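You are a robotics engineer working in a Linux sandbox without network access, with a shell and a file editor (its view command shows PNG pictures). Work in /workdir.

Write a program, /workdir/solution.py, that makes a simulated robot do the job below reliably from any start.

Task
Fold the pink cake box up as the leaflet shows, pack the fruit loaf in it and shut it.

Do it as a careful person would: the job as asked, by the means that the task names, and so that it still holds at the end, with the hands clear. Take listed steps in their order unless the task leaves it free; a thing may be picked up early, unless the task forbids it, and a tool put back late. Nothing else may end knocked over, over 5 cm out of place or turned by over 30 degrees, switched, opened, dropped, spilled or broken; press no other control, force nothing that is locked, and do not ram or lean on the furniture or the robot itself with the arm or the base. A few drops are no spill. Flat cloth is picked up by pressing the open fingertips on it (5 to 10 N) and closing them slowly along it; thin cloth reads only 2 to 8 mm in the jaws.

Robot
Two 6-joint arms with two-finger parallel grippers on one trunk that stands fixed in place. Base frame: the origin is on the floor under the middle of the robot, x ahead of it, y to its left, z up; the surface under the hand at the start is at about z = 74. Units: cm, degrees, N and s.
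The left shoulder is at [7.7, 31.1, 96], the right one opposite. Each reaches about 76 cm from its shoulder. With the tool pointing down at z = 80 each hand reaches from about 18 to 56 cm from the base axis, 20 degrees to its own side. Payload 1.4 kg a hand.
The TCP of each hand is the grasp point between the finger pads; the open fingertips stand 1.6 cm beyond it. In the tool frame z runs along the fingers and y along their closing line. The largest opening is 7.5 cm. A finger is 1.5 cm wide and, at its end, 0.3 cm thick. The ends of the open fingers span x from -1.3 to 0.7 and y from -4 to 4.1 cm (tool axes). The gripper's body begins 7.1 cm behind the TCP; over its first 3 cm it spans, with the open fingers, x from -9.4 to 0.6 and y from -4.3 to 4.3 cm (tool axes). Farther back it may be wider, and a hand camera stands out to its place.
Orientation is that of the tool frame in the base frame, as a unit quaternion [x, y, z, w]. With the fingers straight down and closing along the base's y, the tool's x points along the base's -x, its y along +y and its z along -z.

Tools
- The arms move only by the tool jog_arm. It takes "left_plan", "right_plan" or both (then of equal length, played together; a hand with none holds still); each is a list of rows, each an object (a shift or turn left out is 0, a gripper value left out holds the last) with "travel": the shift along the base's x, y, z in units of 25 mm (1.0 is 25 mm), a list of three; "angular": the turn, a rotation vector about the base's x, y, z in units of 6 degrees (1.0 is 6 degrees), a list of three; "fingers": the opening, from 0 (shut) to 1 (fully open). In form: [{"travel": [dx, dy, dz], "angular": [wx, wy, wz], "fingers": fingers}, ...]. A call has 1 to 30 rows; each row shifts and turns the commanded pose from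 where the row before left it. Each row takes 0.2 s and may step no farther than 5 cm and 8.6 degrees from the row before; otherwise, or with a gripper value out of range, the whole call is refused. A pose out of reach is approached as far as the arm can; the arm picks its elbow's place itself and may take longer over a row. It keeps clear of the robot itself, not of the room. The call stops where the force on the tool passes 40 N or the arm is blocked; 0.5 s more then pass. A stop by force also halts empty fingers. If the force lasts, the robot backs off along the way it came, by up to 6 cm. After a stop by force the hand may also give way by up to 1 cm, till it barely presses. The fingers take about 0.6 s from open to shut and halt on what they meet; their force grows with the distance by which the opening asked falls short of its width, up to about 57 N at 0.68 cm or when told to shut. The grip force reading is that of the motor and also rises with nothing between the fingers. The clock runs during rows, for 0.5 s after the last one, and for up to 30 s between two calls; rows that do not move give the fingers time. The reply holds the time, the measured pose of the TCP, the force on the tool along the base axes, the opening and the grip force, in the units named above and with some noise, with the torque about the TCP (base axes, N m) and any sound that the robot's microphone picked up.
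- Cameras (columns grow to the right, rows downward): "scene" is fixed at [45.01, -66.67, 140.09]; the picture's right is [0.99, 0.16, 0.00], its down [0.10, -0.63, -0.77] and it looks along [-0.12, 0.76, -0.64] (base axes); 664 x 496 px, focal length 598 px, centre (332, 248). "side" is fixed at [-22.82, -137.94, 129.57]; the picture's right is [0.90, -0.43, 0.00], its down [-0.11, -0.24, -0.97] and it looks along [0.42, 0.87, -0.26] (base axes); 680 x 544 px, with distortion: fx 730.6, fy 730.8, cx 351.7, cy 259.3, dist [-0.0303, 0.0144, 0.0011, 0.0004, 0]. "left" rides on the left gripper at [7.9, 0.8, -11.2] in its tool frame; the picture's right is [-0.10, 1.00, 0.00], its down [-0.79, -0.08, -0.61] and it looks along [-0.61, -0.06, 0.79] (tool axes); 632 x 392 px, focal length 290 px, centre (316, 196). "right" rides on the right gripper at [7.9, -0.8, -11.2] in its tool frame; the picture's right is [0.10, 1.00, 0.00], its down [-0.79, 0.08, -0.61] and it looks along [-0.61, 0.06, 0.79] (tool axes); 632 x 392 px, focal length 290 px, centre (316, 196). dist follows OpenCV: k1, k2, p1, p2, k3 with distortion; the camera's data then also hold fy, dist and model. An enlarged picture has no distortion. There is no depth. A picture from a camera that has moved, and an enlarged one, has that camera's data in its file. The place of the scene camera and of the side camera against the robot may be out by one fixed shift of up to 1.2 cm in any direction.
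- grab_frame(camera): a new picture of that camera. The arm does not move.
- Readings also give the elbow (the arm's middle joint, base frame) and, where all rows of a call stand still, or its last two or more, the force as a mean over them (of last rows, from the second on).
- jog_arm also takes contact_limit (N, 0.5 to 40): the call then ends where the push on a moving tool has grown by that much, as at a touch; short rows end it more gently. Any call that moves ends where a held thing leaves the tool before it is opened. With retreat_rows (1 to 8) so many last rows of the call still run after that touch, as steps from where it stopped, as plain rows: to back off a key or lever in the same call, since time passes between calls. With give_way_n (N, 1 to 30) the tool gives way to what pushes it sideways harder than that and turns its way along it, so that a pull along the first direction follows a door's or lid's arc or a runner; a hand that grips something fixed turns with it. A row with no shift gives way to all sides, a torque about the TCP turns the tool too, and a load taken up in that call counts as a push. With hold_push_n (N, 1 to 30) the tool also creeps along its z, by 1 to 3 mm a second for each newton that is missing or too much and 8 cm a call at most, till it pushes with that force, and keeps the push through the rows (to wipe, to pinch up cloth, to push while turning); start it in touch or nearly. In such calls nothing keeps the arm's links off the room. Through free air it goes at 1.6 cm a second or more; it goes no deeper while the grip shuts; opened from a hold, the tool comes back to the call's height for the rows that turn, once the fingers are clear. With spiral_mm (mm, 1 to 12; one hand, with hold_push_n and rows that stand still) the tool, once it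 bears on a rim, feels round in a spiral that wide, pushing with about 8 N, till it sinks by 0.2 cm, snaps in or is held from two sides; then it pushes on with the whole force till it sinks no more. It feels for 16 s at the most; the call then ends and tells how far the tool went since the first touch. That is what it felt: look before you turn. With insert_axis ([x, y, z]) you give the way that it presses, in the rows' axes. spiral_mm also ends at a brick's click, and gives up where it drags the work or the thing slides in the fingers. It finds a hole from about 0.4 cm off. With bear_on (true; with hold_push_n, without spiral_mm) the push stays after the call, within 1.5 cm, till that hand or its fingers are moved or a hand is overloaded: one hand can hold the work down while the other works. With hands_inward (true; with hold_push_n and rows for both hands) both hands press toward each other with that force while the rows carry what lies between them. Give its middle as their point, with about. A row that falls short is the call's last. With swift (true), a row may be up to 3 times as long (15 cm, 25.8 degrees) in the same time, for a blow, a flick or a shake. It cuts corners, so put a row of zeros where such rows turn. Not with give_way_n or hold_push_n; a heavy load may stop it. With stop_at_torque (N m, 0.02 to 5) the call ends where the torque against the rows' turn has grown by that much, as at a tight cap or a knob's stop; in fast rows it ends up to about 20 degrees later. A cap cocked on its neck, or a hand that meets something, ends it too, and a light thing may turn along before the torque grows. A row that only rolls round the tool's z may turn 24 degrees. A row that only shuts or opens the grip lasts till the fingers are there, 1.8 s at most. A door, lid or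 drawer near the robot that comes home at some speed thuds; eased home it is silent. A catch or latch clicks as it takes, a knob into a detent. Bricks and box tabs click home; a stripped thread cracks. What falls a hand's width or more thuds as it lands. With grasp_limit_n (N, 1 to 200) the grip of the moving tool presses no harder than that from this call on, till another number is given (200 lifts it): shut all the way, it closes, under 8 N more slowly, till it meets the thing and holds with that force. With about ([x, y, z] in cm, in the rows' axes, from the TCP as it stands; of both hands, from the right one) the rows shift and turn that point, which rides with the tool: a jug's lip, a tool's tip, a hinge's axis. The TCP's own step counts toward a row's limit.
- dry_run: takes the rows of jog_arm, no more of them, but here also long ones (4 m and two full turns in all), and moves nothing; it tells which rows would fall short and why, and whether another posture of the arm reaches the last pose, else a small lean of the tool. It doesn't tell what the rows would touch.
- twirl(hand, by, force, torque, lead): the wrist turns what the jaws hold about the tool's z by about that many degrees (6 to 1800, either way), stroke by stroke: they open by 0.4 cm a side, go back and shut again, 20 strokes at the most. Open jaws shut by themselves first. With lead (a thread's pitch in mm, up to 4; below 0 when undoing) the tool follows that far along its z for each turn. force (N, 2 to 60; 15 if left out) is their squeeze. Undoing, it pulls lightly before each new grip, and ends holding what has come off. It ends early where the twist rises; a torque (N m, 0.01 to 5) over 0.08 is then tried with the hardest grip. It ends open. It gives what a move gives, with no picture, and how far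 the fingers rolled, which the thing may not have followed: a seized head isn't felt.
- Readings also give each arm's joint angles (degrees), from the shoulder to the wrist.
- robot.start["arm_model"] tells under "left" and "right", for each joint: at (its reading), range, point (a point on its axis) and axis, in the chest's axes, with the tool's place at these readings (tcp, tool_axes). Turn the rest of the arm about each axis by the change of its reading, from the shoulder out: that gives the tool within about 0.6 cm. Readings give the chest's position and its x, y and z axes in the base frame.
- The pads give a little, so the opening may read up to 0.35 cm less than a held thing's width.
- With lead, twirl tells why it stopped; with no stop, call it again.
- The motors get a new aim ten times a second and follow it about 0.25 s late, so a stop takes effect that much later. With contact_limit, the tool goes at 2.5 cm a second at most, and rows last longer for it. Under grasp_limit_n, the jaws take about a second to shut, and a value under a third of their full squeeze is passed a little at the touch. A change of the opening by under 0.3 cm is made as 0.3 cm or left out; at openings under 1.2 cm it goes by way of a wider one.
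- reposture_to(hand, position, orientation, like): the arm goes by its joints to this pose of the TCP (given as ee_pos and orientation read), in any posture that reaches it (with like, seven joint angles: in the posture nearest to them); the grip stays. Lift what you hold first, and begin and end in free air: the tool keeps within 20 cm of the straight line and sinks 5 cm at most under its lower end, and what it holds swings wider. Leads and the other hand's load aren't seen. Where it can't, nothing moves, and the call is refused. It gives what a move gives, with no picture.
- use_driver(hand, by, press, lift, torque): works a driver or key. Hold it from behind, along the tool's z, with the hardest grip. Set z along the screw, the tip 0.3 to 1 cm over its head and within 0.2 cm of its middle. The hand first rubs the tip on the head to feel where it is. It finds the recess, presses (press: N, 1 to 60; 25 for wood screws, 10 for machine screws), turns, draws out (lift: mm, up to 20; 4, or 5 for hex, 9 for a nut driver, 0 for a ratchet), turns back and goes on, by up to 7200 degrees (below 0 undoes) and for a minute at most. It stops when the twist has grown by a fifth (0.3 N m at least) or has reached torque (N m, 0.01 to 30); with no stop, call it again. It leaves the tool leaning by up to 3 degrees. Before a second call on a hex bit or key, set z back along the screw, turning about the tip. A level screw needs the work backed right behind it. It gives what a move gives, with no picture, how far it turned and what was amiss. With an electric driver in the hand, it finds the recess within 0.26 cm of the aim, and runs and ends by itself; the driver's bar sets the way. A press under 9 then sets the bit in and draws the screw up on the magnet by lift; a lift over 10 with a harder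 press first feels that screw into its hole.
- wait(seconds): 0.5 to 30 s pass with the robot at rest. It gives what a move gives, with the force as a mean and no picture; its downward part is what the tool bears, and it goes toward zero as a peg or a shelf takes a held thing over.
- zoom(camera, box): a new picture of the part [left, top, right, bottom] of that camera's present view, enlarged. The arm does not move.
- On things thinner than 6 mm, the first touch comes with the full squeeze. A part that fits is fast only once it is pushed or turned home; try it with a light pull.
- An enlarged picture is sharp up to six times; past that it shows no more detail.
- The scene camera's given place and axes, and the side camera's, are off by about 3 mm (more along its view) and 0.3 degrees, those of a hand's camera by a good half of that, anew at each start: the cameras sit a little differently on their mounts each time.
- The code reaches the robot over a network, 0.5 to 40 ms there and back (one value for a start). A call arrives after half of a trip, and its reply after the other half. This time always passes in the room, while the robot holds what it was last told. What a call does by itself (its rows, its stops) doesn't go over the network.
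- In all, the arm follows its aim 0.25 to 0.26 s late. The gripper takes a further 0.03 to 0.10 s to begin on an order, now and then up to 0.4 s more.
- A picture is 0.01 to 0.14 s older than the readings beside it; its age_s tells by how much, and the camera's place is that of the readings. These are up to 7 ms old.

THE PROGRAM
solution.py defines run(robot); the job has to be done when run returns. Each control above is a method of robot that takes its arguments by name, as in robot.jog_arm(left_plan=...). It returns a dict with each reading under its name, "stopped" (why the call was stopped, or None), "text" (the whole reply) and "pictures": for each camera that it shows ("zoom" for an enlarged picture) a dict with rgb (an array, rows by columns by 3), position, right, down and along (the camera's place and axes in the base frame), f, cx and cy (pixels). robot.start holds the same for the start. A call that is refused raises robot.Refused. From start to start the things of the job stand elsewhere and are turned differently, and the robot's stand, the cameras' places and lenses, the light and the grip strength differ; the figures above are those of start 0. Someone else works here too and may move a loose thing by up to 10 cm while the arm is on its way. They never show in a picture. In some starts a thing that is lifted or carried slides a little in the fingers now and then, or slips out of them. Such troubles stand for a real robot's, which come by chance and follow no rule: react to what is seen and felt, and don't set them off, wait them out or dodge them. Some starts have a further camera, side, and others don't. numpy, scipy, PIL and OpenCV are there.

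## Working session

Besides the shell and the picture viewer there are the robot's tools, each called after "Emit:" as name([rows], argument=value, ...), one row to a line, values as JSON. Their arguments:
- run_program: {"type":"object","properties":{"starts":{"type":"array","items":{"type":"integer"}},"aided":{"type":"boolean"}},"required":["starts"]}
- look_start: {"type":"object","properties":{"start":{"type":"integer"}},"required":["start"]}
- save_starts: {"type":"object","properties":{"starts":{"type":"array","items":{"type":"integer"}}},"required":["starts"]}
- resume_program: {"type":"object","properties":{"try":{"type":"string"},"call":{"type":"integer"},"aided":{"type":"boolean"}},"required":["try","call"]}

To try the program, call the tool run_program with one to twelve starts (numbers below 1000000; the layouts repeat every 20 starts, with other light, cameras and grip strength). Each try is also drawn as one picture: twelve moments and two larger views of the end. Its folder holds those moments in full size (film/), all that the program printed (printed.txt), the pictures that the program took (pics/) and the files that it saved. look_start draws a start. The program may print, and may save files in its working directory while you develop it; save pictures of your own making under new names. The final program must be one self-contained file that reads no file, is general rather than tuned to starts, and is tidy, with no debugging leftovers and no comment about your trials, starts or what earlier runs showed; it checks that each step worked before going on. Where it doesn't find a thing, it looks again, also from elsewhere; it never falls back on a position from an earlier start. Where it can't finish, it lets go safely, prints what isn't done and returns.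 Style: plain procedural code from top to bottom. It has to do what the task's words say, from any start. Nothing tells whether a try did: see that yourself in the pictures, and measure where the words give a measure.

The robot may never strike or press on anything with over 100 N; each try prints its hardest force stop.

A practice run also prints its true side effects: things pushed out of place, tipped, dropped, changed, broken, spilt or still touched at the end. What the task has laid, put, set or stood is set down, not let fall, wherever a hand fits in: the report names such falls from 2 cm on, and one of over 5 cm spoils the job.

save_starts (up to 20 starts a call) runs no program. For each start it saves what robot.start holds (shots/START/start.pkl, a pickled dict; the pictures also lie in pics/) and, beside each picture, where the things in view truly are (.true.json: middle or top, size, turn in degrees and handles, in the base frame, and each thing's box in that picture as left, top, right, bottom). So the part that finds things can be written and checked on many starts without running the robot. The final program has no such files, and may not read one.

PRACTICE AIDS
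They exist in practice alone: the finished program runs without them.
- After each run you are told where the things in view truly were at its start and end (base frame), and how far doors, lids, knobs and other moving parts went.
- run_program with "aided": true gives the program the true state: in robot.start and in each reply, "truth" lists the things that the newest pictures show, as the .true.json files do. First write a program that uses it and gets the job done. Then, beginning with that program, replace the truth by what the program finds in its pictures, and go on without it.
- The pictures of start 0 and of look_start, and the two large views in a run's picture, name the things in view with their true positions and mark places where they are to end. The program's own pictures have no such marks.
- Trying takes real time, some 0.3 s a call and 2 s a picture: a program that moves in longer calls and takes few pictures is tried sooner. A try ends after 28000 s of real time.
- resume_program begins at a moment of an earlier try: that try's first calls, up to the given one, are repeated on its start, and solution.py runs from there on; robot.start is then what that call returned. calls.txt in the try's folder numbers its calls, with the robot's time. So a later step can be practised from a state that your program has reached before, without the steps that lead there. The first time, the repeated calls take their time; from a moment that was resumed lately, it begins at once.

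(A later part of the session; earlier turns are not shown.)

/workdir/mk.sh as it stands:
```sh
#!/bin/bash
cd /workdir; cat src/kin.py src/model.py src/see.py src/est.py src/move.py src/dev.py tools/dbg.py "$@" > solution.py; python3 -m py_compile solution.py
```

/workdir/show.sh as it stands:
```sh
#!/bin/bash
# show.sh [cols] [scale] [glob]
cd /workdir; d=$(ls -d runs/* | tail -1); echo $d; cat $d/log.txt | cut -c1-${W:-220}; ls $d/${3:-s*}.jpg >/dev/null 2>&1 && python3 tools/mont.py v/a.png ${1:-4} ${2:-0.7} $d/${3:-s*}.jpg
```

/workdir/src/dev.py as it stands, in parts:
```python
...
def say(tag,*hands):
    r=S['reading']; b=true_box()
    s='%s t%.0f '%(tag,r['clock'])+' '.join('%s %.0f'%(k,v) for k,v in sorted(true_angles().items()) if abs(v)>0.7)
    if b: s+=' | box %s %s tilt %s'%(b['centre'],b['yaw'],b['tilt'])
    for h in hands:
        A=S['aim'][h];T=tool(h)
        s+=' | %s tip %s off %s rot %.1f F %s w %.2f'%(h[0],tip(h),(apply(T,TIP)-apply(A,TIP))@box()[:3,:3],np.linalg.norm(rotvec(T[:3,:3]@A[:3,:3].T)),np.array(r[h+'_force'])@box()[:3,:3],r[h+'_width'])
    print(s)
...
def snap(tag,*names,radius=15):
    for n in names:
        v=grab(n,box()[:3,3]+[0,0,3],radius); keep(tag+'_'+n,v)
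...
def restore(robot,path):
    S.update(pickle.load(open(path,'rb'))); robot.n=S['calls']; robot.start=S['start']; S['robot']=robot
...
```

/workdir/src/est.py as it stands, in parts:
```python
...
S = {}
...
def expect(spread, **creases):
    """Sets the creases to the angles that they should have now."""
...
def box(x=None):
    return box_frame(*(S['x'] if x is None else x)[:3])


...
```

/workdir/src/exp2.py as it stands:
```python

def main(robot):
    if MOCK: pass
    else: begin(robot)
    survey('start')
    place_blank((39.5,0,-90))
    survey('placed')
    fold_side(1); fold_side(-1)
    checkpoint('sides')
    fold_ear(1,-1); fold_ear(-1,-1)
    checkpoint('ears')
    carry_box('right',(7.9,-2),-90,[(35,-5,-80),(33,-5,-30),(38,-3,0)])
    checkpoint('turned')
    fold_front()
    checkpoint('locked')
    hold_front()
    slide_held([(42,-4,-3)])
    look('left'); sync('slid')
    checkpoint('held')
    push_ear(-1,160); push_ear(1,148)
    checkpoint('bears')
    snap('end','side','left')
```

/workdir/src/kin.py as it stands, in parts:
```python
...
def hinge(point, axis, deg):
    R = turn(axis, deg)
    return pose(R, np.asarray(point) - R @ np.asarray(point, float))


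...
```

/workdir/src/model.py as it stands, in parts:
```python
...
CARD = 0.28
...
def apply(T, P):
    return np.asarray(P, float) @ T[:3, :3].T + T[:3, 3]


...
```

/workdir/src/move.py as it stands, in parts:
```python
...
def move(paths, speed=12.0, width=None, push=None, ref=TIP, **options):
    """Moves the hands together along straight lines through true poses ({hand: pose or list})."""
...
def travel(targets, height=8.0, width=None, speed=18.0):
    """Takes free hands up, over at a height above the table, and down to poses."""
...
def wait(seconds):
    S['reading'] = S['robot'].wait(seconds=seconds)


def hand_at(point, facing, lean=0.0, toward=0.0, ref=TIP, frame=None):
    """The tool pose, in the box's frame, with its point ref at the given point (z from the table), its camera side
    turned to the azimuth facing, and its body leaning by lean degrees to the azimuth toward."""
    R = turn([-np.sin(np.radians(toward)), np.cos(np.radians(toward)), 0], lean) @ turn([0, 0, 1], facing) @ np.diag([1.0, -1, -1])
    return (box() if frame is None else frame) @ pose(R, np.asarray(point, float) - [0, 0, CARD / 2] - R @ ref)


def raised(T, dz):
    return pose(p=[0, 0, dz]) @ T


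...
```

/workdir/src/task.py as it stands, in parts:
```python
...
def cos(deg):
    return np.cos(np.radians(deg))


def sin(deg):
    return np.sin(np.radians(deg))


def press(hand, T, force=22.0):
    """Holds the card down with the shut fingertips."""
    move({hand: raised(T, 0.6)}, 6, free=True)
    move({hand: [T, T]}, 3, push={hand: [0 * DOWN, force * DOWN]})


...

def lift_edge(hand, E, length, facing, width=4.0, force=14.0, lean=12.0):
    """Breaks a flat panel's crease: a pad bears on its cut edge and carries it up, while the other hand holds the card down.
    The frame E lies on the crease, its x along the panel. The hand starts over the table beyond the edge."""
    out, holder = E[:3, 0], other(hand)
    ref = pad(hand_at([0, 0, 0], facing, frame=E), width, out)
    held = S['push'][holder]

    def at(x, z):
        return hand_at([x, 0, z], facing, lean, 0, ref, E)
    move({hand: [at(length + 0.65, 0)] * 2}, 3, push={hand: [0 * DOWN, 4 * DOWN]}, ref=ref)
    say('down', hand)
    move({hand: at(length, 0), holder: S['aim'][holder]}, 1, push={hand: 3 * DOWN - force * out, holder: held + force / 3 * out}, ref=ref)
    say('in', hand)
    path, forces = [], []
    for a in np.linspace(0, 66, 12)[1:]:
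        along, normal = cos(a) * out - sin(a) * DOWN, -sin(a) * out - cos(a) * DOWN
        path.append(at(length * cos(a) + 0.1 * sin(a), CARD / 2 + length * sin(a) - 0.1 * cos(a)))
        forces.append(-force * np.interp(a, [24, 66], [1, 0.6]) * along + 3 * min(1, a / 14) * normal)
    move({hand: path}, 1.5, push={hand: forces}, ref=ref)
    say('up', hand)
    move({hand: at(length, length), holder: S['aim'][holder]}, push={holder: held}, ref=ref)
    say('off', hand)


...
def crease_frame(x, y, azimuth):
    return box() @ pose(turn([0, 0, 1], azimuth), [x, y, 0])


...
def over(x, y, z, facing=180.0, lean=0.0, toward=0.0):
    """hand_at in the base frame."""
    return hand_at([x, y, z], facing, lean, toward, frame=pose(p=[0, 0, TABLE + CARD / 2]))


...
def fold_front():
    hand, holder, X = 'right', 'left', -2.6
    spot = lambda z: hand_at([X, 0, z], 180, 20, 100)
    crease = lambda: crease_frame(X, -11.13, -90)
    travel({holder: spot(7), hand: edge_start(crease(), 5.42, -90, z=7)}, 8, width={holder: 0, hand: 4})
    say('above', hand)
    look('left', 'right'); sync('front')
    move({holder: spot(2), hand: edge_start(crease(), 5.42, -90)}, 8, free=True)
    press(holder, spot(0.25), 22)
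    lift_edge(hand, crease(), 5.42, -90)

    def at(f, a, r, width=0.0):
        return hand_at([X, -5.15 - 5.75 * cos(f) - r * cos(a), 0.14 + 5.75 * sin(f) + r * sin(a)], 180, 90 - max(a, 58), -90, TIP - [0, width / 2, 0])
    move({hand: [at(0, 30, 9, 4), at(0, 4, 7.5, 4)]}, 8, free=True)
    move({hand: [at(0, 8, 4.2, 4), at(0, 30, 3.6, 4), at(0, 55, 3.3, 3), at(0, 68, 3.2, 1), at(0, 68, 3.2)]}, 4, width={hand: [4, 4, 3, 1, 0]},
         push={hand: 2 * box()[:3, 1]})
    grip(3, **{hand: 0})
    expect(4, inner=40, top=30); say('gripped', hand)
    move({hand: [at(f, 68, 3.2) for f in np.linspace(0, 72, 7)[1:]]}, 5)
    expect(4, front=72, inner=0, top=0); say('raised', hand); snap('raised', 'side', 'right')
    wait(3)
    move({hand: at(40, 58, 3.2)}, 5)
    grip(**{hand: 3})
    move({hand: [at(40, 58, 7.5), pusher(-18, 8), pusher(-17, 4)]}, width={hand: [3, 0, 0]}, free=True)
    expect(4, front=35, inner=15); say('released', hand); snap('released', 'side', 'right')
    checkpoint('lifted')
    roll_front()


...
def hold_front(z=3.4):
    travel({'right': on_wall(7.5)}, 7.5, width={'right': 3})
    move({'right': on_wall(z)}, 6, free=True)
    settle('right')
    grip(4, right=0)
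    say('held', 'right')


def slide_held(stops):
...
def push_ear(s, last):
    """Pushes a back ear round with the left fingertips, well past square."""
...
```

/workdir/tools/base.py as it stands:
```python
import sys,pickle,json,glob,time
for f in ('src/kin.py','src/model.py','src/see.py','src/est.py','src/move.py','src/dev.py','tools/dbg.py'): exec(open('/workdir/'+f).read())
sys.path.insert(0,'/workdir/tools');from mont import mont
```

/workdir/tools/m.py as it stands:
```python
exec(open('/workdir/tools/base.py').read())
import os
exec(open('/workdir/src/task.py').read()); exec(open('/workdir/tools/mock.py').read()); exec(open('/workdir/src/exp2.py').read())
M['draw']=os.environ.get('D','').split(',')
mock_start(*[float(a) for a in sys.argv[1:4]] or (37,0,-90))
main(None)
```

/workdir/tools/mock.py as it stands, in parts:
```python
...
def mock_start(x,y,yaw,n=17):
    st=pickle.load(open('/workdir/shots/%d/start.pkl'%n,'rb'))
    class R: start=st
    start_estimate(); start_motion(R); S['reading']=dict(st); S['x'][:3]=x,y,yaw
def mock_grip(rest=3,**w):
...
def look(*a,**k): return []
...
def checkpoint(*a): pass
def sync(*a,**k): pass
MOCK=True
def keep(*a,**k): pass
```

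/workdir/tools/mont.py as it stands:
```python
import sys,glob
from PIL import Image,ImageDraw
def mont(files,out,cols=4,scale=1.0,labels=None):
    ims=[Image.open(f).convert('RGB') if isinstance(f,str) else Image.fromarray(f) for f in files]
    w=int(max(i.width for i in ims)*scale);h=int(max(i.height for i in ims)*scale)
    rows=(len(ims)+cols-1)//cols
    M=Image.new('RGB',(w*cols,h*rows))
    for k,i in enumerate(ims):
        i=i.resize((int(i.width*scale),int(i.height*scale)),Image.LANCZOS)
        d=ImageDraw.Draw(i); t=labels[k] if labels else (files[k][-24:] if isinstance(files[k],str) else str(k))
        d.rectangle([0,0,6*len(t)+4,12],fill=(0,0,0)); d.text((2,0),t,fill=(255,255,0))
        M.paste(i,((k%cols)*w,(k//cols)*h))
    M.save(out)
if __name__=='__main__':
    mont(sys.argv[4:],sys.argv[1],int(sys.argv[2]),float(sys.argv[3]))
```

```bash
cd /workdir && W=230 ./show.sh 4 0.7
```

```text
runs/050_start17
  est start: box [-0.01  0.04 -0.13] 
  est slid: box [ 0.09  0.03 -0.11] 
  est placed: box [-0.02  0.03 -0.07] 
  est hover: box [-0.02  0.   -0.14] 
down t31  | box [39.7, 0.0, 74.1] -90.0 tilt 0 | r tip [11.8  -1.99  0.4 ] off [ 0.15  0.01 -0.01] rot 0.5 F [-0.2 -0.4  8.8] w 4.02
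in t33  | box [39.7, 0.0, 74.1] -90.0 tilt 0 | r tip [10.37 -1.92  0.56] off [-0.62  0.08  0.14] rot 2.1 F [17.32 -7.36  4.4 ] w 4.14
up t38 sideR 72 | box [39.7, 0.0, 74.1] -90.0 tilt 0 | r tip [ 7.06 -1.98  5.6 ] off [-0.88  0.02  0.25] rot 1.7 F [ 7.61 -4.58  7.8 ] w 4.05
off t39 sideR 34 | box [39.7, 0.0, 74.1] -90.0 tilt 0 | r tip [10.73 -1.74  6.04] off [-0.26  0.26  0.33] rot 1.2 F [-1.71  4.8  -2.  ] w 4.02
over t46 bearR -10 fearR -11 sideR 140 | box [39.7, 0.0, 74.1] -90.0 tilt 0 | r tip [ 5.12 -2.58  2.19] off [ 1.18 -0.08  0.55] rot 2.2 F [ 9.92 -6.28 10.8 ] w 0.00
sideR t71 bearR -11 fearR -11 sideR 86 | box [39.7, 0.1, 74.2] -90.0 tilt 0
  est sideR: box [0.03 0.16 0.19] bearR -0/-11 fearR -0/-11
  est hover: box [0.03 0.15 0.19] 
down t84 bearR -11 fearR -11 sideR 86 | box [39.7, 0.1, 74.1] -90.0 tilt 0 | l tip [-11.85  -2.08   0.32] off [-0.21 -0.08 -0.09] rot 0.5 F [ 1.2 -0.4  8.2] w 4.02
in t86 bearR -11 fearR -11 sideR 86 | box [39.7, 0.1, 74.1] -90.0 tilt 0 | l tip [-10.29  -2.22   0.59] off [ 0.71 -0.22  0.17] rot 2.2 F [-16.72  -6.14   5.4 ] w 4.14
up t91 bearR -11 fearR -11 sideL 45 sideR 86 | box [39.7, 0.1, 74.1] -90.0 tilt 0 | l tip [-9.   -2.13  4.12] off [-1.06 -0.13 -1.24] rot 2.3 F [-9.71 -3.47  4.1 ] w 4.10
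off t92 bearR -11 fearR -11 sideL 18 sideR 86 | box [39.7, 0.1, 74.1] -90.0 tilt 0 | l tip [-10.92  -1.98   5.77] off [0.07 0.02 0.06] rot 0.6 F [ 1.21  3.4  -1.7 ] w 4.03
over t99 bearL -7 bearR -11 fearL -7 fearR -11 sideL 139 sideR 86 | box [39.7, 0.1, 74.1] -90.0 tilt 0 | l tip [-5.11 -2.71  2.29] off [-1.17 -0.21  0.66] rot 2.1 F [-7.72 -6.07  9.1 ] w 0.00
sideL t125 bearL -7 bearR -11 fearL -7 fearR -11 sideL 85 sideR 86 | box [39.7, 0.0, 74.2] -90.0 tilt 0
  est sideL: box [ 0.04 -0.07 -0.05] bearL 0/-7 fearL -0/-7
CHECKPOINT sides call 62
above 42 t135 bearL -7 bearR -11 fearL -7 fearR -11 sideL 85 sideR 86 | box [39.7, 0.0, 74.2] -90.0 tilt 0 | r tip [ 7.74 -8.63  7.34] off [ 0.09 -0.11 -0.16] rot 0.4 F [0.2 0.9 2.1] w 7.49
  est ear: box [0.07 0.   0.1 ] 
round t141 bearL -7 bearR -11 fearL -7 fearR -11 sideL 85 sideR 86 | box [39.7, 0.0, 74.1] -90.0 tilt 0 | r tip [ 7.49 -8.53  3.43] off [-0.16 -0.01  0.03] rot 0.3 F [0.1 0.1 1.5] w 7.49
gripped t144 back 1 bearL -7 bearR -11 fearL -7 fearR 42 sideL 85 sideR 90 | box [39.7, 0.1, 74.2] -90.0 tilt 1 | r tip [ 5.2  -7.66  3.49] off [ 0.03 -0.09  0.09] rot 0.7 F [ 3.69 -3.81  2.2 ] w 0.19
turned t149 bearL -7 bearR -11 fearL -7 fearR 149 sideL 85 sideR 89 | box [39.7, 0.1, 74.2] -90.0 tilt 0 | r tip [ 5.95 -1.79  3.22] off [ 0.15 -0.18 -0.18] rot 0.8 F [ 1.9 -2.7 -0.8] w 0.19
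fearR t165 bearL -7 bearR -11 fearL -7 fearR 89 sideL 85 sideR 87 | box [39.7, 0.1, 74.2] -90.0 tilt 0
  est fearR: box [ 0.09 -0.19 -0.43] 
above 33 t177 bearL -7 bearR -11 fearL -7 fearR 89 sideL 85 sideR 87 | box [39.7, 0.1, 74.2] -90.0 tilt 0 | l tip [-7.68 -8.57  7.36] off [-0.03 -0.05 -0.14] rot 0.4 F [-1.   -0.41  2.4 ] w 7.50
  est ear: box [ 0.06 -0.15 -0.44] 
round t182 bearL -7 bearR -11 fearL -7 fearR 89 sideL 85 sideR 87 | box [39.7, 0.1, 74.1] -90.0 tilt 0 | l tip [-7.59 -8.59  3.21] off [ 0.06 -0.07 -0.19] rot 0.3 F [-0.9   0.19  1.3 ] w 7.50
gripped t185 bearL -7 bearR -11 fearL 33 fearR 89 sideL 91 sideR 87 | box [39.7, 0.1, 74.2] -90.0 tilt 1 | l tip [-5.66 -8.06  3.26] off [-0.03 -0.14 -0.14] rot 1.2 F [-3.39 -1.83  1.1 ] w 0.19
turned t190 bearL -7 bearR -11 fearL 149 fearR 89 sideL 90 sideR 87 | box [39.7, 0.1, 74.2] -90.0 tilt 0 | l tip [-5.82 -1.69  3.15] off [-0.02 -0.08 -0.25] rot 0.9 F [-2.78 -2.92  2.  ] w 0.19
fearL t206 bearL -7 bearR -11 fearL 88 fearR 89 sideL 85 sideR 87 | box [39.7, 0.1, 74.2] -90.0 tilt 0
  est fearL: box [0.03 0.29 0.22] fearL 100/88
CHECKPOINT ears call 104
  est carry: box [-0.03  0.18  0.1 ] 
held t218 bearL -7 bearR -11 fearL 88 fearR 89 sideL 85 sideR 90 | box [39.7, 0.3, 74.2] -91.0 tilt 0 | r tip [ 7.7  -1.24  4.08] off [-0.2   0.76  0.28] rot 1.0 F [-0.9  0.   5.4] w 0.19
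carried t228 bearL -6 bearR -11 fearL 88 fearR 88 sideL 85 sideR 87 | box [38.4, -3.7, 74.2] 0.0 tilt 0 | r tip [ 7.71 -2.06  7.48] off [-0.19 -0.06 -1.52] rot 1.2 F [-0.4  0.8 -0.3] w 3.01
CHECKPOINT turned call 116
above t234 bearL -6 bearR -11 fearL 88 fearR 88 sideL 85 sideR 87 | box [38.4, -3.7, 74.2] 0.0 tilt 0 | r tip [ -2.05 -15.22   7.57] off [0.55 0.02 0.15] rot 0.6 F [0.3 0.1 1.4] w 3.90
  est front: box [-0.04 -0.09 -0.18] 
down t241 bearL -6 bearR -11 fearL 88 fearR 88 sideL 85 sideR 87 | box [38.4, -3.7, 74.1] 0.0 tilt 0 | r tip [ -2.32 -15.16   0.4 ] off [ 0.28  0.08 -0.02] rot 0.6 F [1.3 0.1 8.1] w 3.89
in t242 bearL -6 bearR -11 fearL 88 fearR 88 sideL 85 sideR 87 | box [38.4, -3.7, 74.1] 0.0 tilt 0 | r tip [ -2.21 -13.99   0.52] off [0.39 0.61 0.11] rot 1.8 F [ -3.15 -16.21   6.4 ] w 4.02
up t248 bearL -6 bearR -11 fearL 88 fearR 88 front 1 sideL 85 sideR 87 | box [38.4, -3.7, 74.1] 0.0 tilt 0 | r tip [-2.58 -8.63  4.91] off [ 0.02  2.84 -0.56] rot 6.1 F [ 0.1 -1.1 -2.3] w 3.90
off t249 bearL -6 bearR -11 fearL 88 fearR 88 front 1 sideL 85 sideR 87 | box [38.4, -3.7, 74.1] 0.0 tilt 0 | r tip [ -2.69 -14.47   5.92] off [-0.09  0.12  0.08] rot 0.4 F [ 3.09  1.61 -2.1 ] w 3.90
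gripped t256 bearL -6 bearR -11 fearL 88 fearR 88 front 1 sideL 85 sideR 87 | box [38.4, -3.7, 74.1] 0.0 tilt 0 | r tip [ -2.86 -10.82   3.46] off [-0.26  1.28  0.35] rot 3.8 F [-2.   -0.41  1.4 ] w 0.00
raised t259 bearL -6 bearR -11 fearL 88 fearR 88 front 1 sideL 85 sideR 87 | box [38.4, -3.7, 74.1] 0.0 tilt 0 | r tip [-3.06 -8.11  8.32] off [-0.46  0.01 -0.26] rot 1.0 F [ 0.11 -1.6  -2.9 ] w 0.00
released t267 bearL -6 bearR -11 fearL 88 fearR 88 front 1 sideL 85 sideR 87 | box [38.4, -3.7, 74.1] 0.0 tilt 0 | r tip [ -2.86 -16.77   3.89] off [-0.26  0.23 -0.11] rot 0.4 F [ 1.2 -1.2  1.2] w 0.00
CHECKPOINT lifted call 140
upright t278 bearL -6 bearR -11 fearL 88 fearR 88 front 1 sideL 85 sideR 87 | box [38.4, -3.7, 74.1] 0.0 tilt 0 | r tip [-3.05 -4.93  7.31] off [-0.45  0.09 -0.19] rot 0.7 F [-4.09 -2.21  2.1 ] w 0.00
roll35 t279 bearL -6 bearR -11 fearL 88 fearR 88 front 1 sideL 85 sideR 87 | box [38.4, -3.7, 74.1] 0.0 tilt 0 | r tip [-2.77 -4.41  6.27] off [-0.17  0.74 -0.37] rot 2.1 F [-1.9  -1.01  2.3 ] w 2.43
roll60 t280 bearL -6 bearR -11 fearL 88 fearR 88 front 1 sideL 85 sideR 87 | box [38.4, -3.7, 74.1] 0.0 tilt 0 | r tip [-3.37 -4.66  4.01] off [-0.77  0.15 -1.92] rot 1.8 F [-5.09 -1.72  0.7 ] w 3.23
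roll90 t282 bearL -6 bearR -11 fearL 76 fearR 88 front 1 sideL 85 sideR 87 | box [38.4, -3.7, 74.1] 0.0 tilt 0 | r tip [-3.56 -6.45  2.41] off [-0.96 -1.87 -2.79] rot 5.1 F [-4.09 -2.11  0.9 ] w 3.54
CHECKPOINT level call 152
roll105 t289 bearL -6 bearR -11 fearL 75 fearR 88 front 1 sideL 85 sideR 87 | box [38.4, -3.7, 74.2] 0.0 tilt 0 | r tip [-3.43 -5.79  2.26] off [-0.83 -1.42 -2.6 ] rot 3.8 F [-3.99 -3.21  0.4 ] w 3.23
roll120 t290 bearL -6 bearR -11 fearL 75 fearR 88 front 1 sideL 85 sideR 87 | box [38.4, -3.7, 74.2] 0.0 tilt 0 | r tip [-3.27 -5.07  2.3 ] off [-0.67 -0.87 -2.13] rot 2.4 F [-4.29 -2.51  2.1 ] w 2.94
roll135 t291 bearL -6 bearR -11 fearL 82 fearR 88 front 1 sideL 85 sideR 87 | box [38.4, -3.7, 74.2] 0.0 tilt 0 | r tip [-3.04 -4.45  2.36] off [-0.44 -0.5  -1.34] rot 1.1 F [-4.69 -3.01  1.2 ] w 2.64
roll150 t293 bearL -6 bearR -11 fearL 84 fearR 88 front 1 sideL 85 sideR 87 | box [38.4, -3.7, 74.2] 0.0 tilt 0 | r tip [-2.92 -4.24  1.79] off [-0.32 -0.22 -0.97] rot 0.7 F [-4.39 -4.21  1.7 ] w 2.64
roll150 t294 bearL -6 bearR -11 fearL 84 fearR 88 front 1 sideL 85 sideR 87 | box [38.4, -3.7, 74.2] 0.0 tilt 0 | r tip [-2.82 -3.9   1.13] off [-0.22 -0.15 -0.68] rot 0.7 F [-3.79 -4.01  1.3 ] w 2.94
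roll155 t295 bearL -6 bearR -11 fearL 84 fearR 88 front 1 sideL 85 sideR 87 | box [38.4, -3.7, 74.2] 0.0 tilt 0 | r tip [-2.59 -3.71  0.35] off [ 0.01 -0.01 -0.37] rot 0.3 F [-0.4 -0.2  2.2] w 3.23
low t296 bearL -6 bearR -11 fearL 85 fearR 88 sideL 85 sideR 87 | box [38.4, -3.7, 74.2] 0.0 tilt 0 | r tip [-2.35 -4.08  0.25] off [ 0.25  0.72 -0.05] rot 1.0 F [3.68 5.41 4.7 ] w 2.91
CHECKPOINT low call 161
w1.0 t300 bearL -6 bearR -11 fearL 88 fearR 88 sideL 84 sideR 87 | box [38.4, -3.6, 74.2] 0.0 tilt 0 | r tip [-3.   -4.5   1.24] off [-0.4   0.25 -0.06] rot 0.9 F [-0.2 -1.  -2.3] w 0.98
w0 t301 bearL -6 bearR -11 fearL 90 fearR 88 sideL 84 sideR 87 | box [38.4, -3.5, 74.2] 0.0 tilt 0 | r tip [-2.96 -4.48  1.27] off [-0.36  0.27 -0.03] rot 0.9 F [ 1.   0.3 -0.3] w 0.19
w3 t303 bearL -6 bearR -11 fearL 89 fearR 88 sideL 84 sideR 87 | box [38.4, -3.5, 74.2] 0.0 tilt 0 | r tip [-2.92 -4.46  1.29] off [-0.32  0.29 -0.01] rot 0.8 F [ 2.89  1.71 -1.7 ] w 3.01
  est wall: box [-0.12  0.16 -0.64] front 90/0 inner 100/-0 sideL 89/84 top 80/0
pressed t309 bearL -6 bearR -11 fearL 74 fearR 88 sideL 84 sideR 87 | box [38.4, -3.5, 74.2] 0.0 tilt 0 | r tip [-2.49 -5.11  1.43] off [ 0.11 -0.36 -4.27] rot 1.4 F [1.3  0.01 2.9 ] w 0.00
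w1.0 t316 bearL -6 bearR -11 fearL 89 fearR 88 sideL 83 sideR 87 | box [37.9, -3.4, 74.2] -2.0 tilt 0 | r tip [-2.89 -4.56  1.14] off [-0.29  0.19 -0.16] rot 1.0 F [ 0.6   0.01 -2.4 ] w 0.98
w0 t318 bearL -6 bearR -11 fearL 91 fearR 88 sideL 82 sideR 87 | box [38.0, -3.3, 74.3] -2.0 tilt 1 | r tip [-2.83 -4.51  1.29] off [-0.23  0.24 -0.01] rot 0.8 F [1.5  0.22 0.2 ] w 0.19
w3 t319 bearL -6 bearR -11 fearL 89 fearR 88 sideL 82 sideR 87 | box [38.0, -3.3, 74.2] -2.0 tilt 0 | r tip [-2.82 -4.5   1.31] off [-0.22  0.25  0.01] rot 0.8 F [ 0.81 -0.49 -2.6 ] w 3.01
  est wall: box [-0.12  0.22 -0.2 ] front 90/0 inner 100/-0 sideL 89/82 top 80/0
pressed t325 bearL -6 bearR -11 fearL 75 fearR 88 sideL 83 sideR 87 | box [38.0, -3.3, 74.2] -2.0 tilt 0 | r tip [-2.34 -5.24  1.61] off [ 0.26 -0.49 -4.09] rot 1.6 F [1.6  0.06 2.6 ] w 0.00
w1.0 t333 bearL -6 bearR -11 fearL 74 fearR 88 sideL 92 sideR 87 | box [37.5, -2.7, 74.1] -5.0 tilt 0 | r tip [-2.68 -5.01  4.42] off [-0.08 -0.26  3.12] rot 0.6 F [ 1.73 -0.63  8.2 ] w 1.02
w0 t334 bearL -6 bearR -11 fearL 74 fearR 88 sideL 86 sideR 87 | box [37.4, -2.2, 74.2] -5.0 tilt 0 | r tip [-1.72 -4.07  4.09] off [0.88 0.68 2.79] rot 2.3 F [ 0.93 -0.86  2.8 ] w 0.00
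w3 t336 bearL -6 bearR -11 fearL 74 fearR 88 sideL 86 sideR 87 | box [37.4, -2.2, 74.2] -5.0 tilt 0 | r tip [-1.76 -4.08  4.04] off [0.84 0.67 2.74] rot 2.3 F [ 0.82 -0.47  2.5 ] w 3.01
  est wall: box [-0.05  0.11  0.38] fearL 90/74 front 90/0 inner 100/-0 sideL 89/86 top 80/0
pressed t342 bearL -6 bearR -11 fearL 68 fearR 88 sideL 86 sideR 87 | box [37.4, -2.2, 74.2] -5.0 tilt 0 | r tip [-2.68 -5.6   0.94] off [-0.08 -0.85 -4.76] rot 2.2 F [ 0.34 -0.47  2.2 ] w 0.00
w1.0 t349 bearL -6 bearR -11 fearL 89 fearR 88 sideL 82 sideR 86 | box [37.3, -2.1, 74.2] -6.0 tilt 0 | r tip [-2.75 -4.5   1.33] off [-0.15  0.25  0.03] rot 0.7 F [ 2.2   0.08 -2.5 ] w 0.98
w0 t351 bearL -6 bearR -11 fearL 91 fearR 88 sideL 82 sideR 86 | box [37.4, -2.0, 74.2] -6.0 tilt 1 | r tip [-2.75 -4.49  1.36] off [-0.15  0.26  0.06] rot 0.7 F [ 0.47 -0.86 -0.3 ] w 0.19
w3 t353 bearL -6 bearR -11 fearL 89 fearR 88 sideL 82 sideR 86 | box [37.4, -2.0, 74.2] -6.0 tilt 0 | r tip [-2.72 -4.45  1.37] off [-0.12  0.3   0.07] rot 0.7 F [ 0.18  0.22 -2.3 ] w 3.01
  est wall: box [-0.23  0.21  0.15] front 90/0 inner 100/-0 sideL 90/82 top 80/0
pressed t359 bearL -6 bearR -11 fearL 72 fearR 88 sideL 86 sideR 86 | box [36.7, -2.0, 74.2] -8.0 tilt 0 | r tip [-2.77 -5.67  1.06] off [-0.17 -0.92 -4.64] rot 2.4 F [-0.04  0.4   2.2 ] w 0.00
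Traceback (most recent call last):
  File "solution.py", line 727, in run
    try: main(Counted(robot))
         ~~~~^^^^^^^^^^^^^^^^
  File "solution.py", line 1104, in main
    fold_front()
    ~~~~~~~~~~^^
  File "solution.py", line 994, in fold_front
    roll_front()
    ~~~~~~~~~~^^
  File "solution.py", line 1029, in roll_front
    lock_front()
    ~~~~~~~~~~^^
  File "solution.py", line 1055, in lock_front
    raise Failed('the tabs do not click into their slots')
<run_path>.Failed: the tabs do not click into their slots
```

View /workdir/runs/050_start17/film.png

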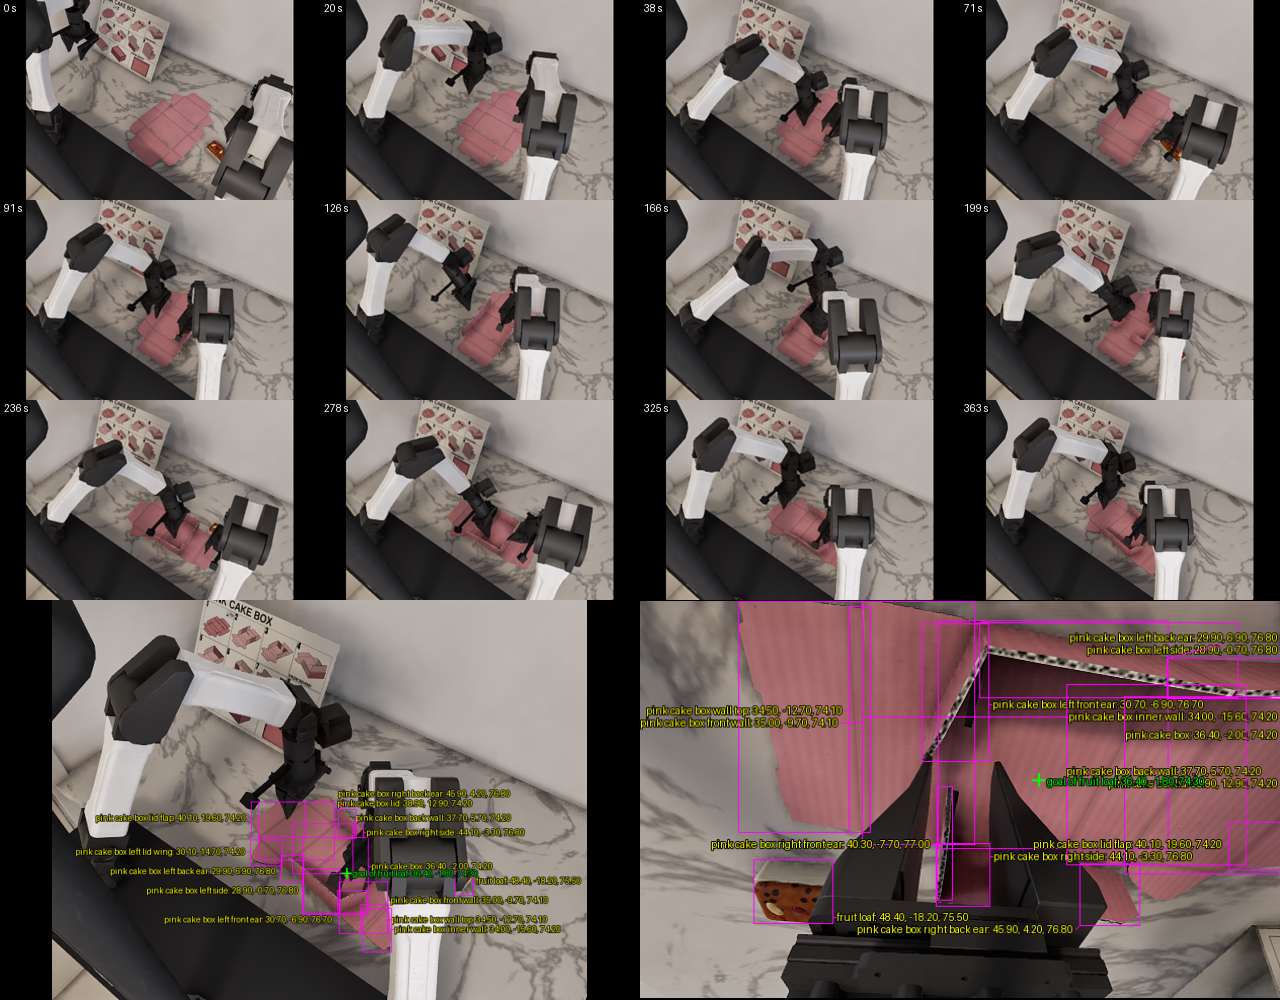

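```bash
cd /workdir && python3 - <<'E'
s=open('src/task.py').read()
s=s.replace("holder: held + force / 3 * out}","holder: held + force / 2.2 * out}")
s=s.replace("move({hand: path}, 1.5, push={hand: forces}, ref=ref)","move({hand: path}, 3, push={hand: forces}, ref=ref)")
s=s.replace("-force * np.interp(a, [24, 66], [1, 0.6]) * along","-np.interp(a, [24, 66], [force, 9]) * along")
s=s.replace("force=14.0, lean=12.0","force=17.0, lean=12.0")
s=s.replace("crease = lambda: crease_frame(X, -11.13, -90)","crease = lambda: crease_frame(-4.1, -11.13, -90)")
s=s.replace("""    press(holder, spot(0.25), 22)
    lift_edge(hand, crease(), 5.42, -90)""","""    press(holder, spot(0.25), 25)
    lift_edge(hand, crease(), 5.42, -90, force=20)""")
s=s.replace("    say('in', hand)","    say('in', hand, holder)")
open('src/task.py','w').write(s)
open('src/exp2.py','w').write('''
def main(robot):
    if MOCK: expect(1,sideR=86,sideL=86,fearR=88,fearL=88); travel({'left':over(36,15,12),'right':over(36,-15,12)})
    else: restore(robot,'/workdir/runs/050_start17/cp_turned.pkl')
    fold_front()
    checkpoint('locked')
    hold_front()
    slide_held([(42,-4,-3)])
    look('left'); sync('slid')
    checkpoint('held')
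    push_ear(-1,160); push_ear(1,148)
    checkpoint('bears')
''')
E
sed -i "s/^MOCK=True/MOCK=True\nS_clicks=2/" tools/mock.py; sed -i "s/start_estimate(); start_motion(R);/start_estimate(); start_motion(R); S['clicks']=2;/" tools/mock.py
python3 tools/m.py 38.4 -3.7 0 | cut -c1-200; ./mk.sh src/task.py src/exp2.py
```

```text
above        t8  | 
down         t14  | lf+1/base -0.1
in           t16 Chands 3.6 rail/f+1; | lf+1/base -0.1, rf-1/inner 0.0
up           t19 Chands 3.6 rail/f+1; Carms 4.8 lwrist/hand; | lf+1/base -0.1
off          t20  | lf+1/base -0.1
gripped      t26  | lf+1/base -0.1, rf+1/inner -0.3
raised       t29  | lf+1/base -0.1, rf+1/inner -0.5
released     t36  | lf+1/base -0.1
upright      t45  | lf+1/base -0.1, rf-1/inner -0.1
roll35       t47  | lf+1/base -0.1, rf+1/inner -0.1
roll60       t48  | lf+1/base -0.1, rf+1/inner -0.0
roll90       t50  | lf+1/base -0.1, rf+1/inner -0.0
roll105      t56  | rf+1/inner -0.1
roll120      t57  | rf+1/inner 0.0
roll135      t58  | rf-1/front -0.1, rf-1/top 0.2, rf+1/inner -0.1, rf-1/fearL 0.0
roll150      t59  | rf-1/front -0.0, rf-1/top 0.1, rf+1/inner -0.0, rf-1/fearL 0.1
roll150      t61  | rf-1/front -0.0, rf-1/top 0.1, rf+1/inner -0.0, rf-1/fearR 0.1, rf-1/fearL 0.1
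roll155      t62  | rf-1/front -0.1, ru-1/top 0.0, rf+1/inner -0.1, rf-1/fearR 0.0, rf-1/fearL 0.0
low          t63  | rf+1/base 0.0, rf+1/inner -0.4
w1.0         t65  | rf-1/front -0.0, ru-1/top 0.1, rf+1/inner -0.1, rf-1/fearR 0.1, rf-1/fearL 0.1
w0           t65  | rf-1/front -0.5, ru-1/top -0.3, ru+1/inner -0.2, rf-1/fearR -0.3, rf-1/fearL -0.4
w3           t65  | rf+1/inner -0.3
pressed      t70  | rf-1/front 0.3, rf+1/top 0.0, rf+1/inner 0.1
held         t75  | rf-1/front -0.4, rf-1/top -0.4, rf+1/inner -0.4, rf-1/fearL -0.2
over         t86  | rf-1/front -0.4, rf-1/top -0.4, rf+1/inner -0.4, rf-1/fearL -0.2
bearL        t96  | rf-1/front -0.4, rf-1/top -0.4, rf+1/inner -0.4, rf-1/fearL -0.2
over         t105 Chands 3.8 f-1/rail; | lf+1/sideR -0.4, lf+1/bearR -0.3, rf-1/front -0.4, rf-1/top -0.4, rf+1/inner -0.4, rf-1/fearL -0.2
bearR        t115  | rf-1/front -0.4, rf-1/top -0.4, rf+1/inner -0.4, rf-1/fearL -0.2
```

Emit:
resume_program(try="050_start17", call=116, aided=true)

```text
start 17: the program ran to its end; ended at 364 s after 78 calls; force stops 0; side effects: cake box front is still touched; cake box inner is still touched; picture: runs/051_start17/film.png
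truly, at the start (base frame, cm): pink cake box middle [37.4, 1.9, 74.1], turned -100.0 degrees; fruit loaf middle [40.1, -21.6, 75.5], turned -105.0 degrees; pink cake box inside top [37.5, 1.9, 74.3], turned -100.0 degrees; pink cake box right side middle [35.6, -8.2, 74.1], turned to -0.0 degrees (shut 90.0, open 0.0); pink cake box right back ear middle [43.2, -9.6, 74.1], turned to 0.0 degrees (shut 90.0, open 0.0); pink cake box right front ear middle [27.9, -6.8, 74.1], turned to -0.0 degrees (shut 90.0, open 0.0); pink cake box right lid wing middle [50.9, -9.6, 74.1], turned to 0.0 degrees (shut 90.0, open 0.0); cake box leaflet middle [65.9, 44.6, 87.3], turned -92.0 degrees; pink cake box back wall middle [45.1, 0.5, 74.1], turned to -0.0 degrees (shut 90.0, open 0.0); pink cake box front wall middle [29.7, 3.3, 74.1], turned to -0.0 degrees (shut 90.0, open 0.0); pink cake box lid middle [52.3, -0.7, 74.1], turned to -0.0 degrees (shut 90.0, open 0.0); pink cake box wall top middle [26.7, 3.8, 74.1], turned to -0.0 degrees (shut 90.0, open 0.0); pink cake box inner wall middle [23.8, 4.4, 74.1], turned to -0.0 degrees (shut 90.0, open 0.0); pink cake box lid flap middle [59.0, -1.9, 74.1], turned to -0.0 degrees (shut 90.0, open 0.0); pink cake box left front ear middle [31.6, 13.4, 74.1], turned to -0.0 degrees (shut 90.0, open 0.0); pink cake box left side middle [39.2, 12.1, 74.1], turned to -0.0 degrees (shut 90.0, open 0.0)
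truly, at the end (base frame, cm): pink cake box middle [42.1, -3.9, 74.1], turned -4.0 degrees; fruit loaf middle [48.4, -18.2, 75.5], turned -99.0 degrees; pink cake box inside top [42.1, -3.7, 74.3], turned -4.0 degrees; pink cake box wall top middle [41.8, -8.7, 79.4], turned to 92.0 degrees (shut 90.0, open 0.0); pink cake box left front ear middle [37.0, -8.4, 76.8], turned to 89.6 degrees (shut 90.0, open 0.0); pink cake box front wall middle [41.7, -9.0, 76.8], turned to 89.8 degrees (shut 90.0, open 0.0); pink cake box inner wall middle [41.8, -8.4, 76.8], turned to 88.6 degrees (shut 90.0, open 0.0); pink cake box right back ear middle [47.1, 0.4, 76.8], turned to 95.1 degrees (shut 90.0, open 0.0); pink cake box left side middle [34.4, -3.4, 76.8], turned to 89.4 degrees (shut 90.0, open 0.0); pink cake box right lid wing middle [52.0, 10.9, 74.2], turned to 1.0 degrees (shut 90.0, open 0.0); pink cake box right front ear middle [46.5, -9.0, 76.8], turned to 89.6 degrees (shut 90.0, open 0.0); pink cake box back wall middle [42.6, 4.0, 74.1], turned to -0.0 degrees (shut 90.0, open 0.0); pink cake box left back ear middle [37.5, 0.6, 76.8], turned to 102.6 degrees (shut 90.0, open 0.0); pink cake box lid middle [43.0, 11.2, 74.2], turned to 0.0 degrees (shut 90.0, open 0.0); pink cake box right side middle [49.7, -4.3, 76.8], turned to 89.4 degrees (shut 90.0, open 0.0); pink cake box lid flap middle [43.4, 18.1, 74.2], turned to 0.1 degrees (shut 90.0, open 0.0)
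truly, parts that move: pink cake box right side turns from 90 (shut) to 0 (open) degrees: -0 at the start, -0 to 144.9 on the way, 89.4 at the end; pink cake box right back ear turns from 90 (shut) to 0 (open) degrees: 0 at the start, -24.2 to 160.3 on the way, 95.1 at the end; pink cake box right front ear turns from 90 (shut) to 0 (open) degrees: -0 at the start, -24.3 to 149.4 on the way, 89.6 at the end; pink cake box right lid wing turns from 90 (shut) to 0 (open) degrees: 0 at the start, 0 to 1 on the way, 1 at the end; pink cake box back wall turns from 90 (shut) to 0 (open) degrees: -0 at the start, -1.2 to 0.8 on the way, -0 at the end; pink cake box front wall turns from 90 (shut) to 0 (open) degrees: -0 at the start, -0.7 to 90.6 on the way, 89.8 at the end; pink cake box lid turns from 90 (shut) to 0 (open) degrees: -0 at the start, -0.4 to 0.6 on the way, 0 at the end; pink cake box wall top turns from 90 (shut) to 0 (open) degrees: -0 at the start, -0.7 to 97.4 on the way, 92 at the end
```

```bash
cd /workdir && W=290 ./show.sh 4 0.7 | sed -E 's/(bear|side)[LR] -?[0-9]+ //g' | head -60
```

```text
runs/051_start17
above t234 fearL 88 fearR 88 | box [38.4, -3.7, 74.2] 0.0 tilt 0 | r tip [ -3.67 -15.14   7.49] off [0.43 0.1  0.07] rot 0.7 F [1.4 0.9 2.3] w 3.90
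  est front: box [-0.02 -0.07 -0.22] 
down t241 fearL 88 fearR 88 | box [38.4, -3.7, 74.1] 0.0 tilt 0 | r tip [ -3.82 -15.19   0.43] off [0.28 0.05 0.01] rot 0.6 F [0.1 0.3 9. ] w 3.87
in t243 fearL 88 fearR 88 | box [38.4, -3.7, 74.1] 0.0 tilt 0 | r tip [ -3.68 -13.9    0.55] off [0.42 0.7  0.14] rot 2.3 F [ -3.22 -21.81   7.  ] w 4.05 | l tip [-2.83  0.25 -0.13] off [-0.23  0.25 -0.38] rot 1.5 F [-1.44 10.39 27.9 ] w 0.00
up t246 fearL 88 fearR 88 inner 39 top 14 | box [38.4, -3.7, 74.1] 0.0 tilt 0 | r tip [ -3.74 -12.03   4.99] off [ 0.36 -0.56 -0.48] rot 1.8 F [-0.57 -8.7   2.3 ] w 3.95
off t247 fearL 88 fearR 88 inner 15 | box [38.4, -3.7, 74.1] 0.0 tilt 0 | r tip [ -4.   -14.31   5.95] off [0.1  0.29 0.12] rot 0.9 F [ 3.4   1.21 -1.5 ] w 3.90
gripped t254 fearL 88 fearR 88 front 14 inner 39 top 13 | box [38.4, -3.7, 74.1] 0.0 tilt 0 | r tip [ -2.82 -11.52   3.27] off [-0.22  0.58  0.17] rot 2.3 F [-2.8  -0.21  1.4 ] w 0.19
raised t257 fearL 88 fearR 88 front 58 inner 12 | box [38.4, -3.7, 74.1] 0.0 tilt 0 | r tip [-2.94 -8.65  6.91] off [-0.34 -0.52 -1.67] rot 2.3 F [-0.09 -1.3  -9.5 ] w 0.19
released t266 fearL 88 fearR 88 front 30 inner 16 | box [38.4, -3.7, 74.1] 0.0 tilt 0 | r tip [ -2.8  -16.95   3.98] off [-0.2   0.05 -0.02] rot 0.5 F [1.  0.2 1.8] w 0.00
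CHECKPOINT lifted call 140
upright t276 fearL 89 fearR 89 front 84 inner 19 top 3 | box [38.4, -3.7, 74.1] 0.0 tilt 0 | r tip [-2.97 -5.47  7.16] off [-0.37 -0.45 -0.34] rot 0.6 F [-4.39 -2.22  1.7 ] w 0.00
roll35 t277 fearL 90 fearR 90 front 90 inner 29 top 10 | box [38.4, -3.7, 74.1] 0.0 tilt 0 | r tip [-2.83 -4.87  6.52] off [-0.23  0.27 -0.12] rot 1.8 F [-0.29 -3.4   4.2 ] w 2.37
roll60 t278 fearL 92 fearR 92 front 91 inner 37 top 37 | box [38.4, -3.7, 74.1] 0.0 tilt 0 | r tip [-2.8  -4.37  5.46] off [-0.2   0.44 -0.47] rot 1.4 F [-4.28 -5.22  6.  ] w 3.23
roll90 t280 fearL 92 fearR 92 front 90 inner 36 top 87 | box [38.4, -3.7, 74.1] 0.0 tilt 0 | r tip [-2.84 -4.67  3.98] off [-0.24 -0.09 -1.22] rot 0.9 F [-3.8  -0.31  6.3 ] w 3.55
CHECKPOINT level call 152
roll105 t287 fearL 90 fearR 90 front 88 inner 34 top 96 | box [38.4, -3.7, 74.1] 0.0 tilt 0 | r tip [-2.91 -4.27  3.49] off [-0.31  0.11 -1.37] rot 0.2 F [-3.8  -1.11  4.7 ] w 3.26
roll120 t288 fearL 90 fearR 90 front 88 inner 39 top 97 | box [38.4, -3.7, 74.1] 0.0 tilt 0 | r tip [-2.86 -4.03  3.31] off [-0.26  0.16 -1.12] rot 0.3 F [-3.19 -2.81  3.4 ] w 2.82
roll135 t290 fearL 90 fearR 90 front 88 inner 43 top 97 | box [38.4, -3.7, 74.1] 0.0 tilt 0 | r tip [-2.81 -3.99  3.23] off [-0.21 -0.04 -0.47] rot 0.6 F [-3.89 -3.72  3.5 ] w 2.66
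roll150 t292 fearL 90 fearR 90 front 89 inner 53 top 97 | box [38.4, -3.6, 74.1] 0.0 tilt 0 | r tip [-3.02 -3.92  2.56] off [-0.42  0.11 -0.2 ] rot 0.9 F [-4.78 -4.12  3.6 ] w 2.54
roll150 t293 fearL 90 fearR 90 front 89 inner 52 top 97 | box [38.5, -3.5, 74.1] -1.0 tilt 0 | r tip [-2.88 -3.49  2.02] off [-0.28  0.26  0.21] rot 1.1 F [-2.29 -3.61  4.1 ] w 2.94
roll155 t295 fearL 90 fearR 90 front 89 inner 57 top 97 | box [38.5, -3.4, 74.1] -1.0 tilt 0 | r tip [-2.73 -3.32  0.93] off [-0.13  0.38  0.21] rot 1.1 F [ 0.9 -0.6  5.4] w 3.07
low t297 fearL 90 fearR 90 front 89 inner 61 top 97 | box [38.8, -4.1, 74.2] 0.0 tilt 0 | r tip [-2.15 -4.27  0.2 ] off [ 0.45  0.53 -0.1 ] rot 1.9 F [1.99 3.11 2.  ] w 3.02
CHECKPOINT low call 161
w1.0 t300 fearL 90 fearR 90 front 90 inner 108 top 70 | box [38.0, -3.7, 74.8] 0.0 tilt 2 | r tip [-3.22 -4.63  1.11] off [-0.62  0.12 -0.19] rot 1.5 F [-0.4 -1.1 -2. ] w 1.06
w0 t302 back -1 fearL 90 fearR 90 front 90 inner 105 top 75 | box [38.0, -3.6, 75.0] 0.0 tilt 0 | r tip [-3.19 -4.61  1.14] off [-0.59  0.14 -0.16] rot 1.4 F [ 1.2  0.2 -3. ] w 0.83
w3 t304 fearL 90 fearR 90 front 90 inner 101 top 78 | box [38.0, -3.8, 74.2] 0.0 tilt 0 | r tip [-3.11 -4.54  1.33] off [-0.51  0.21  0.03] rot 1.1 F [ 1.  -0.7 -2.7] w 3.04
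  est wall: box [-0.11  0.12  0.06] 
  NOTE 169 heard: click, click
pressed t310 fearL 90 fearR 90 front 90 inner 89 top 92 | box [38.0, -3.8, 74.2] 0.0 tilt 0 | r tip [-2.71 -4.41  5.27] off [-0.11  0.34 -0.43] rot 0.6 F [ 0.5 -0.  20.3] w 0.00
CHECKPOINT locked call 170
held t320 fearL 90 fearR 90 front 90 inner 88 top 92 | box [38.0, -3.6, 74.2] 0.0 tilt 0 | r tip [-2.63 -4.86  3.44] off [-0.03 -0.11  0.04] rot 0.4 F [-1.8 -1.  -0.3] w 0.88
  est slid: box [-0.19  0.06 -0.73] inner 93/89 top 89/92
CHECKPOINT held call 182
over t333 fearL 90 fearR 90 front 90 inner 89 top 92 wingR 1 | box [42.1, -3.9, 74.2] -4.0 tilt 0 | l tip [-6.36  1.62  3.68] off [-1.22 -0.37 -0.12] rot 2.7 F [ 5.43 -0.25 -2.6 ] w 0.00
bearL t344 fearL 90 fearR 90 front 90 inner 89 top 92 | box [42.1, -3.9, 74.2] -3.0 tilt 0
over t353 fearL 90 fearR 90 front 90 inner 89 top 92 wingR 1 | box [42.1, -3.9, 74.1] -4.0 tilt 0 | l tip [5.78 1.99 4.7 ] off [ 1.1  -0.37  0.9 ] rot 2.7 F [-7.1   2.84  1.9 ] w 0.00
bearR t364 fearL 90 fearR 90 front 90 inner 89 top 92 wingR 1 | box [42.1, -3.9, 74.1] -4.0 tilt 0
CHECKPOINT bears call 194
```

```bash
cd /workdir
cat > src/exp2.py <<'E'
def tilted(deg):
    return box() @ hinge([0, -5.29, -CARD / 2], [1, 0, 0], deg)

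def raise_back():
    hold = np.linalg.inv(box()) @ S['aim']['right']
    def behind(tilt, a, r):
        p = apply(np.linalg.inv(box()) @ tilted(tilt), [-1, 5.15 + r * cos(a), r * sin(a)])
        return hand_at(p, 180, 55, 100)
    travel({'left': raised(hand_at([-1, 27, 4], 180, 55, 100), 4)}, 9, width={'left': 0})
    say('ready')
    move({'right': [tilted(t) @ hold for t in (0, 10, 20, 30, 38)]}, 8, free=True)
    say('tilted', 'right'); snap('tilted','side')
    steps = [(38, -22, 19), (38, -8, 16), (28, 14, 16), (14, 36, 15.5), (0, 60, 14), (0, 75, 11), (0, 88, 9), (0, 97, 9)]
    for k, (t, a, r) in enumerate(steps):
        move({'right': tilted(t) @ hold, 'left': behind(t, a, r)}, 8)
        expect(3, back=max(0, min(a - 4, 90)))
        say('step%d' % k, 'left', 'right')
    snap('up','side')
    wait(8)
    move({'left': [behind(0, 70, 11), behind(0, 40, 15), behind(0, 25, 20)]}, 8)
    expect(5, back=52)
    say('back')

def main(robot):
    if MOCK:
        expect(1,sideR=89,sideL=89,fearR=90,fearL=90,front=90,top=90,inner=90,bearL=90,bearR=90); travel({'left':over(36,15,12),'right':over(36,-15,12)}); hold_front()
    else: restore(robot,'/workdir/runs/051_start17/cp_bears.pkl')
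    raise_back()
    checkpoint('back')
    snap('end','side','left','right')
E
D=step2,step4,step7 python3 tools/m.py 42 -4 -3 | sed -E 's/r[fu][-+]1\/(front|top|inner|fearL) -?[0-9.]+,? ?//g' | cut -c1-200
```

```text
held         t8  | 
ready        t13  | 
tilted       t15  | 
step0        t17  | 
step1        t18  | 
step2        t19  | 
step3        t21  | 
step4        t22  | lf+1/lid -0.2, lu-1/flap -1.0, 
step5        t23  | lf+1/lid -0.1, lf-1/flap -0.0, 
step6        t24  | lf-1/lid -0.3, 
step7        t25  | lf-1/lid -0.4, 
back         t37  | 
```

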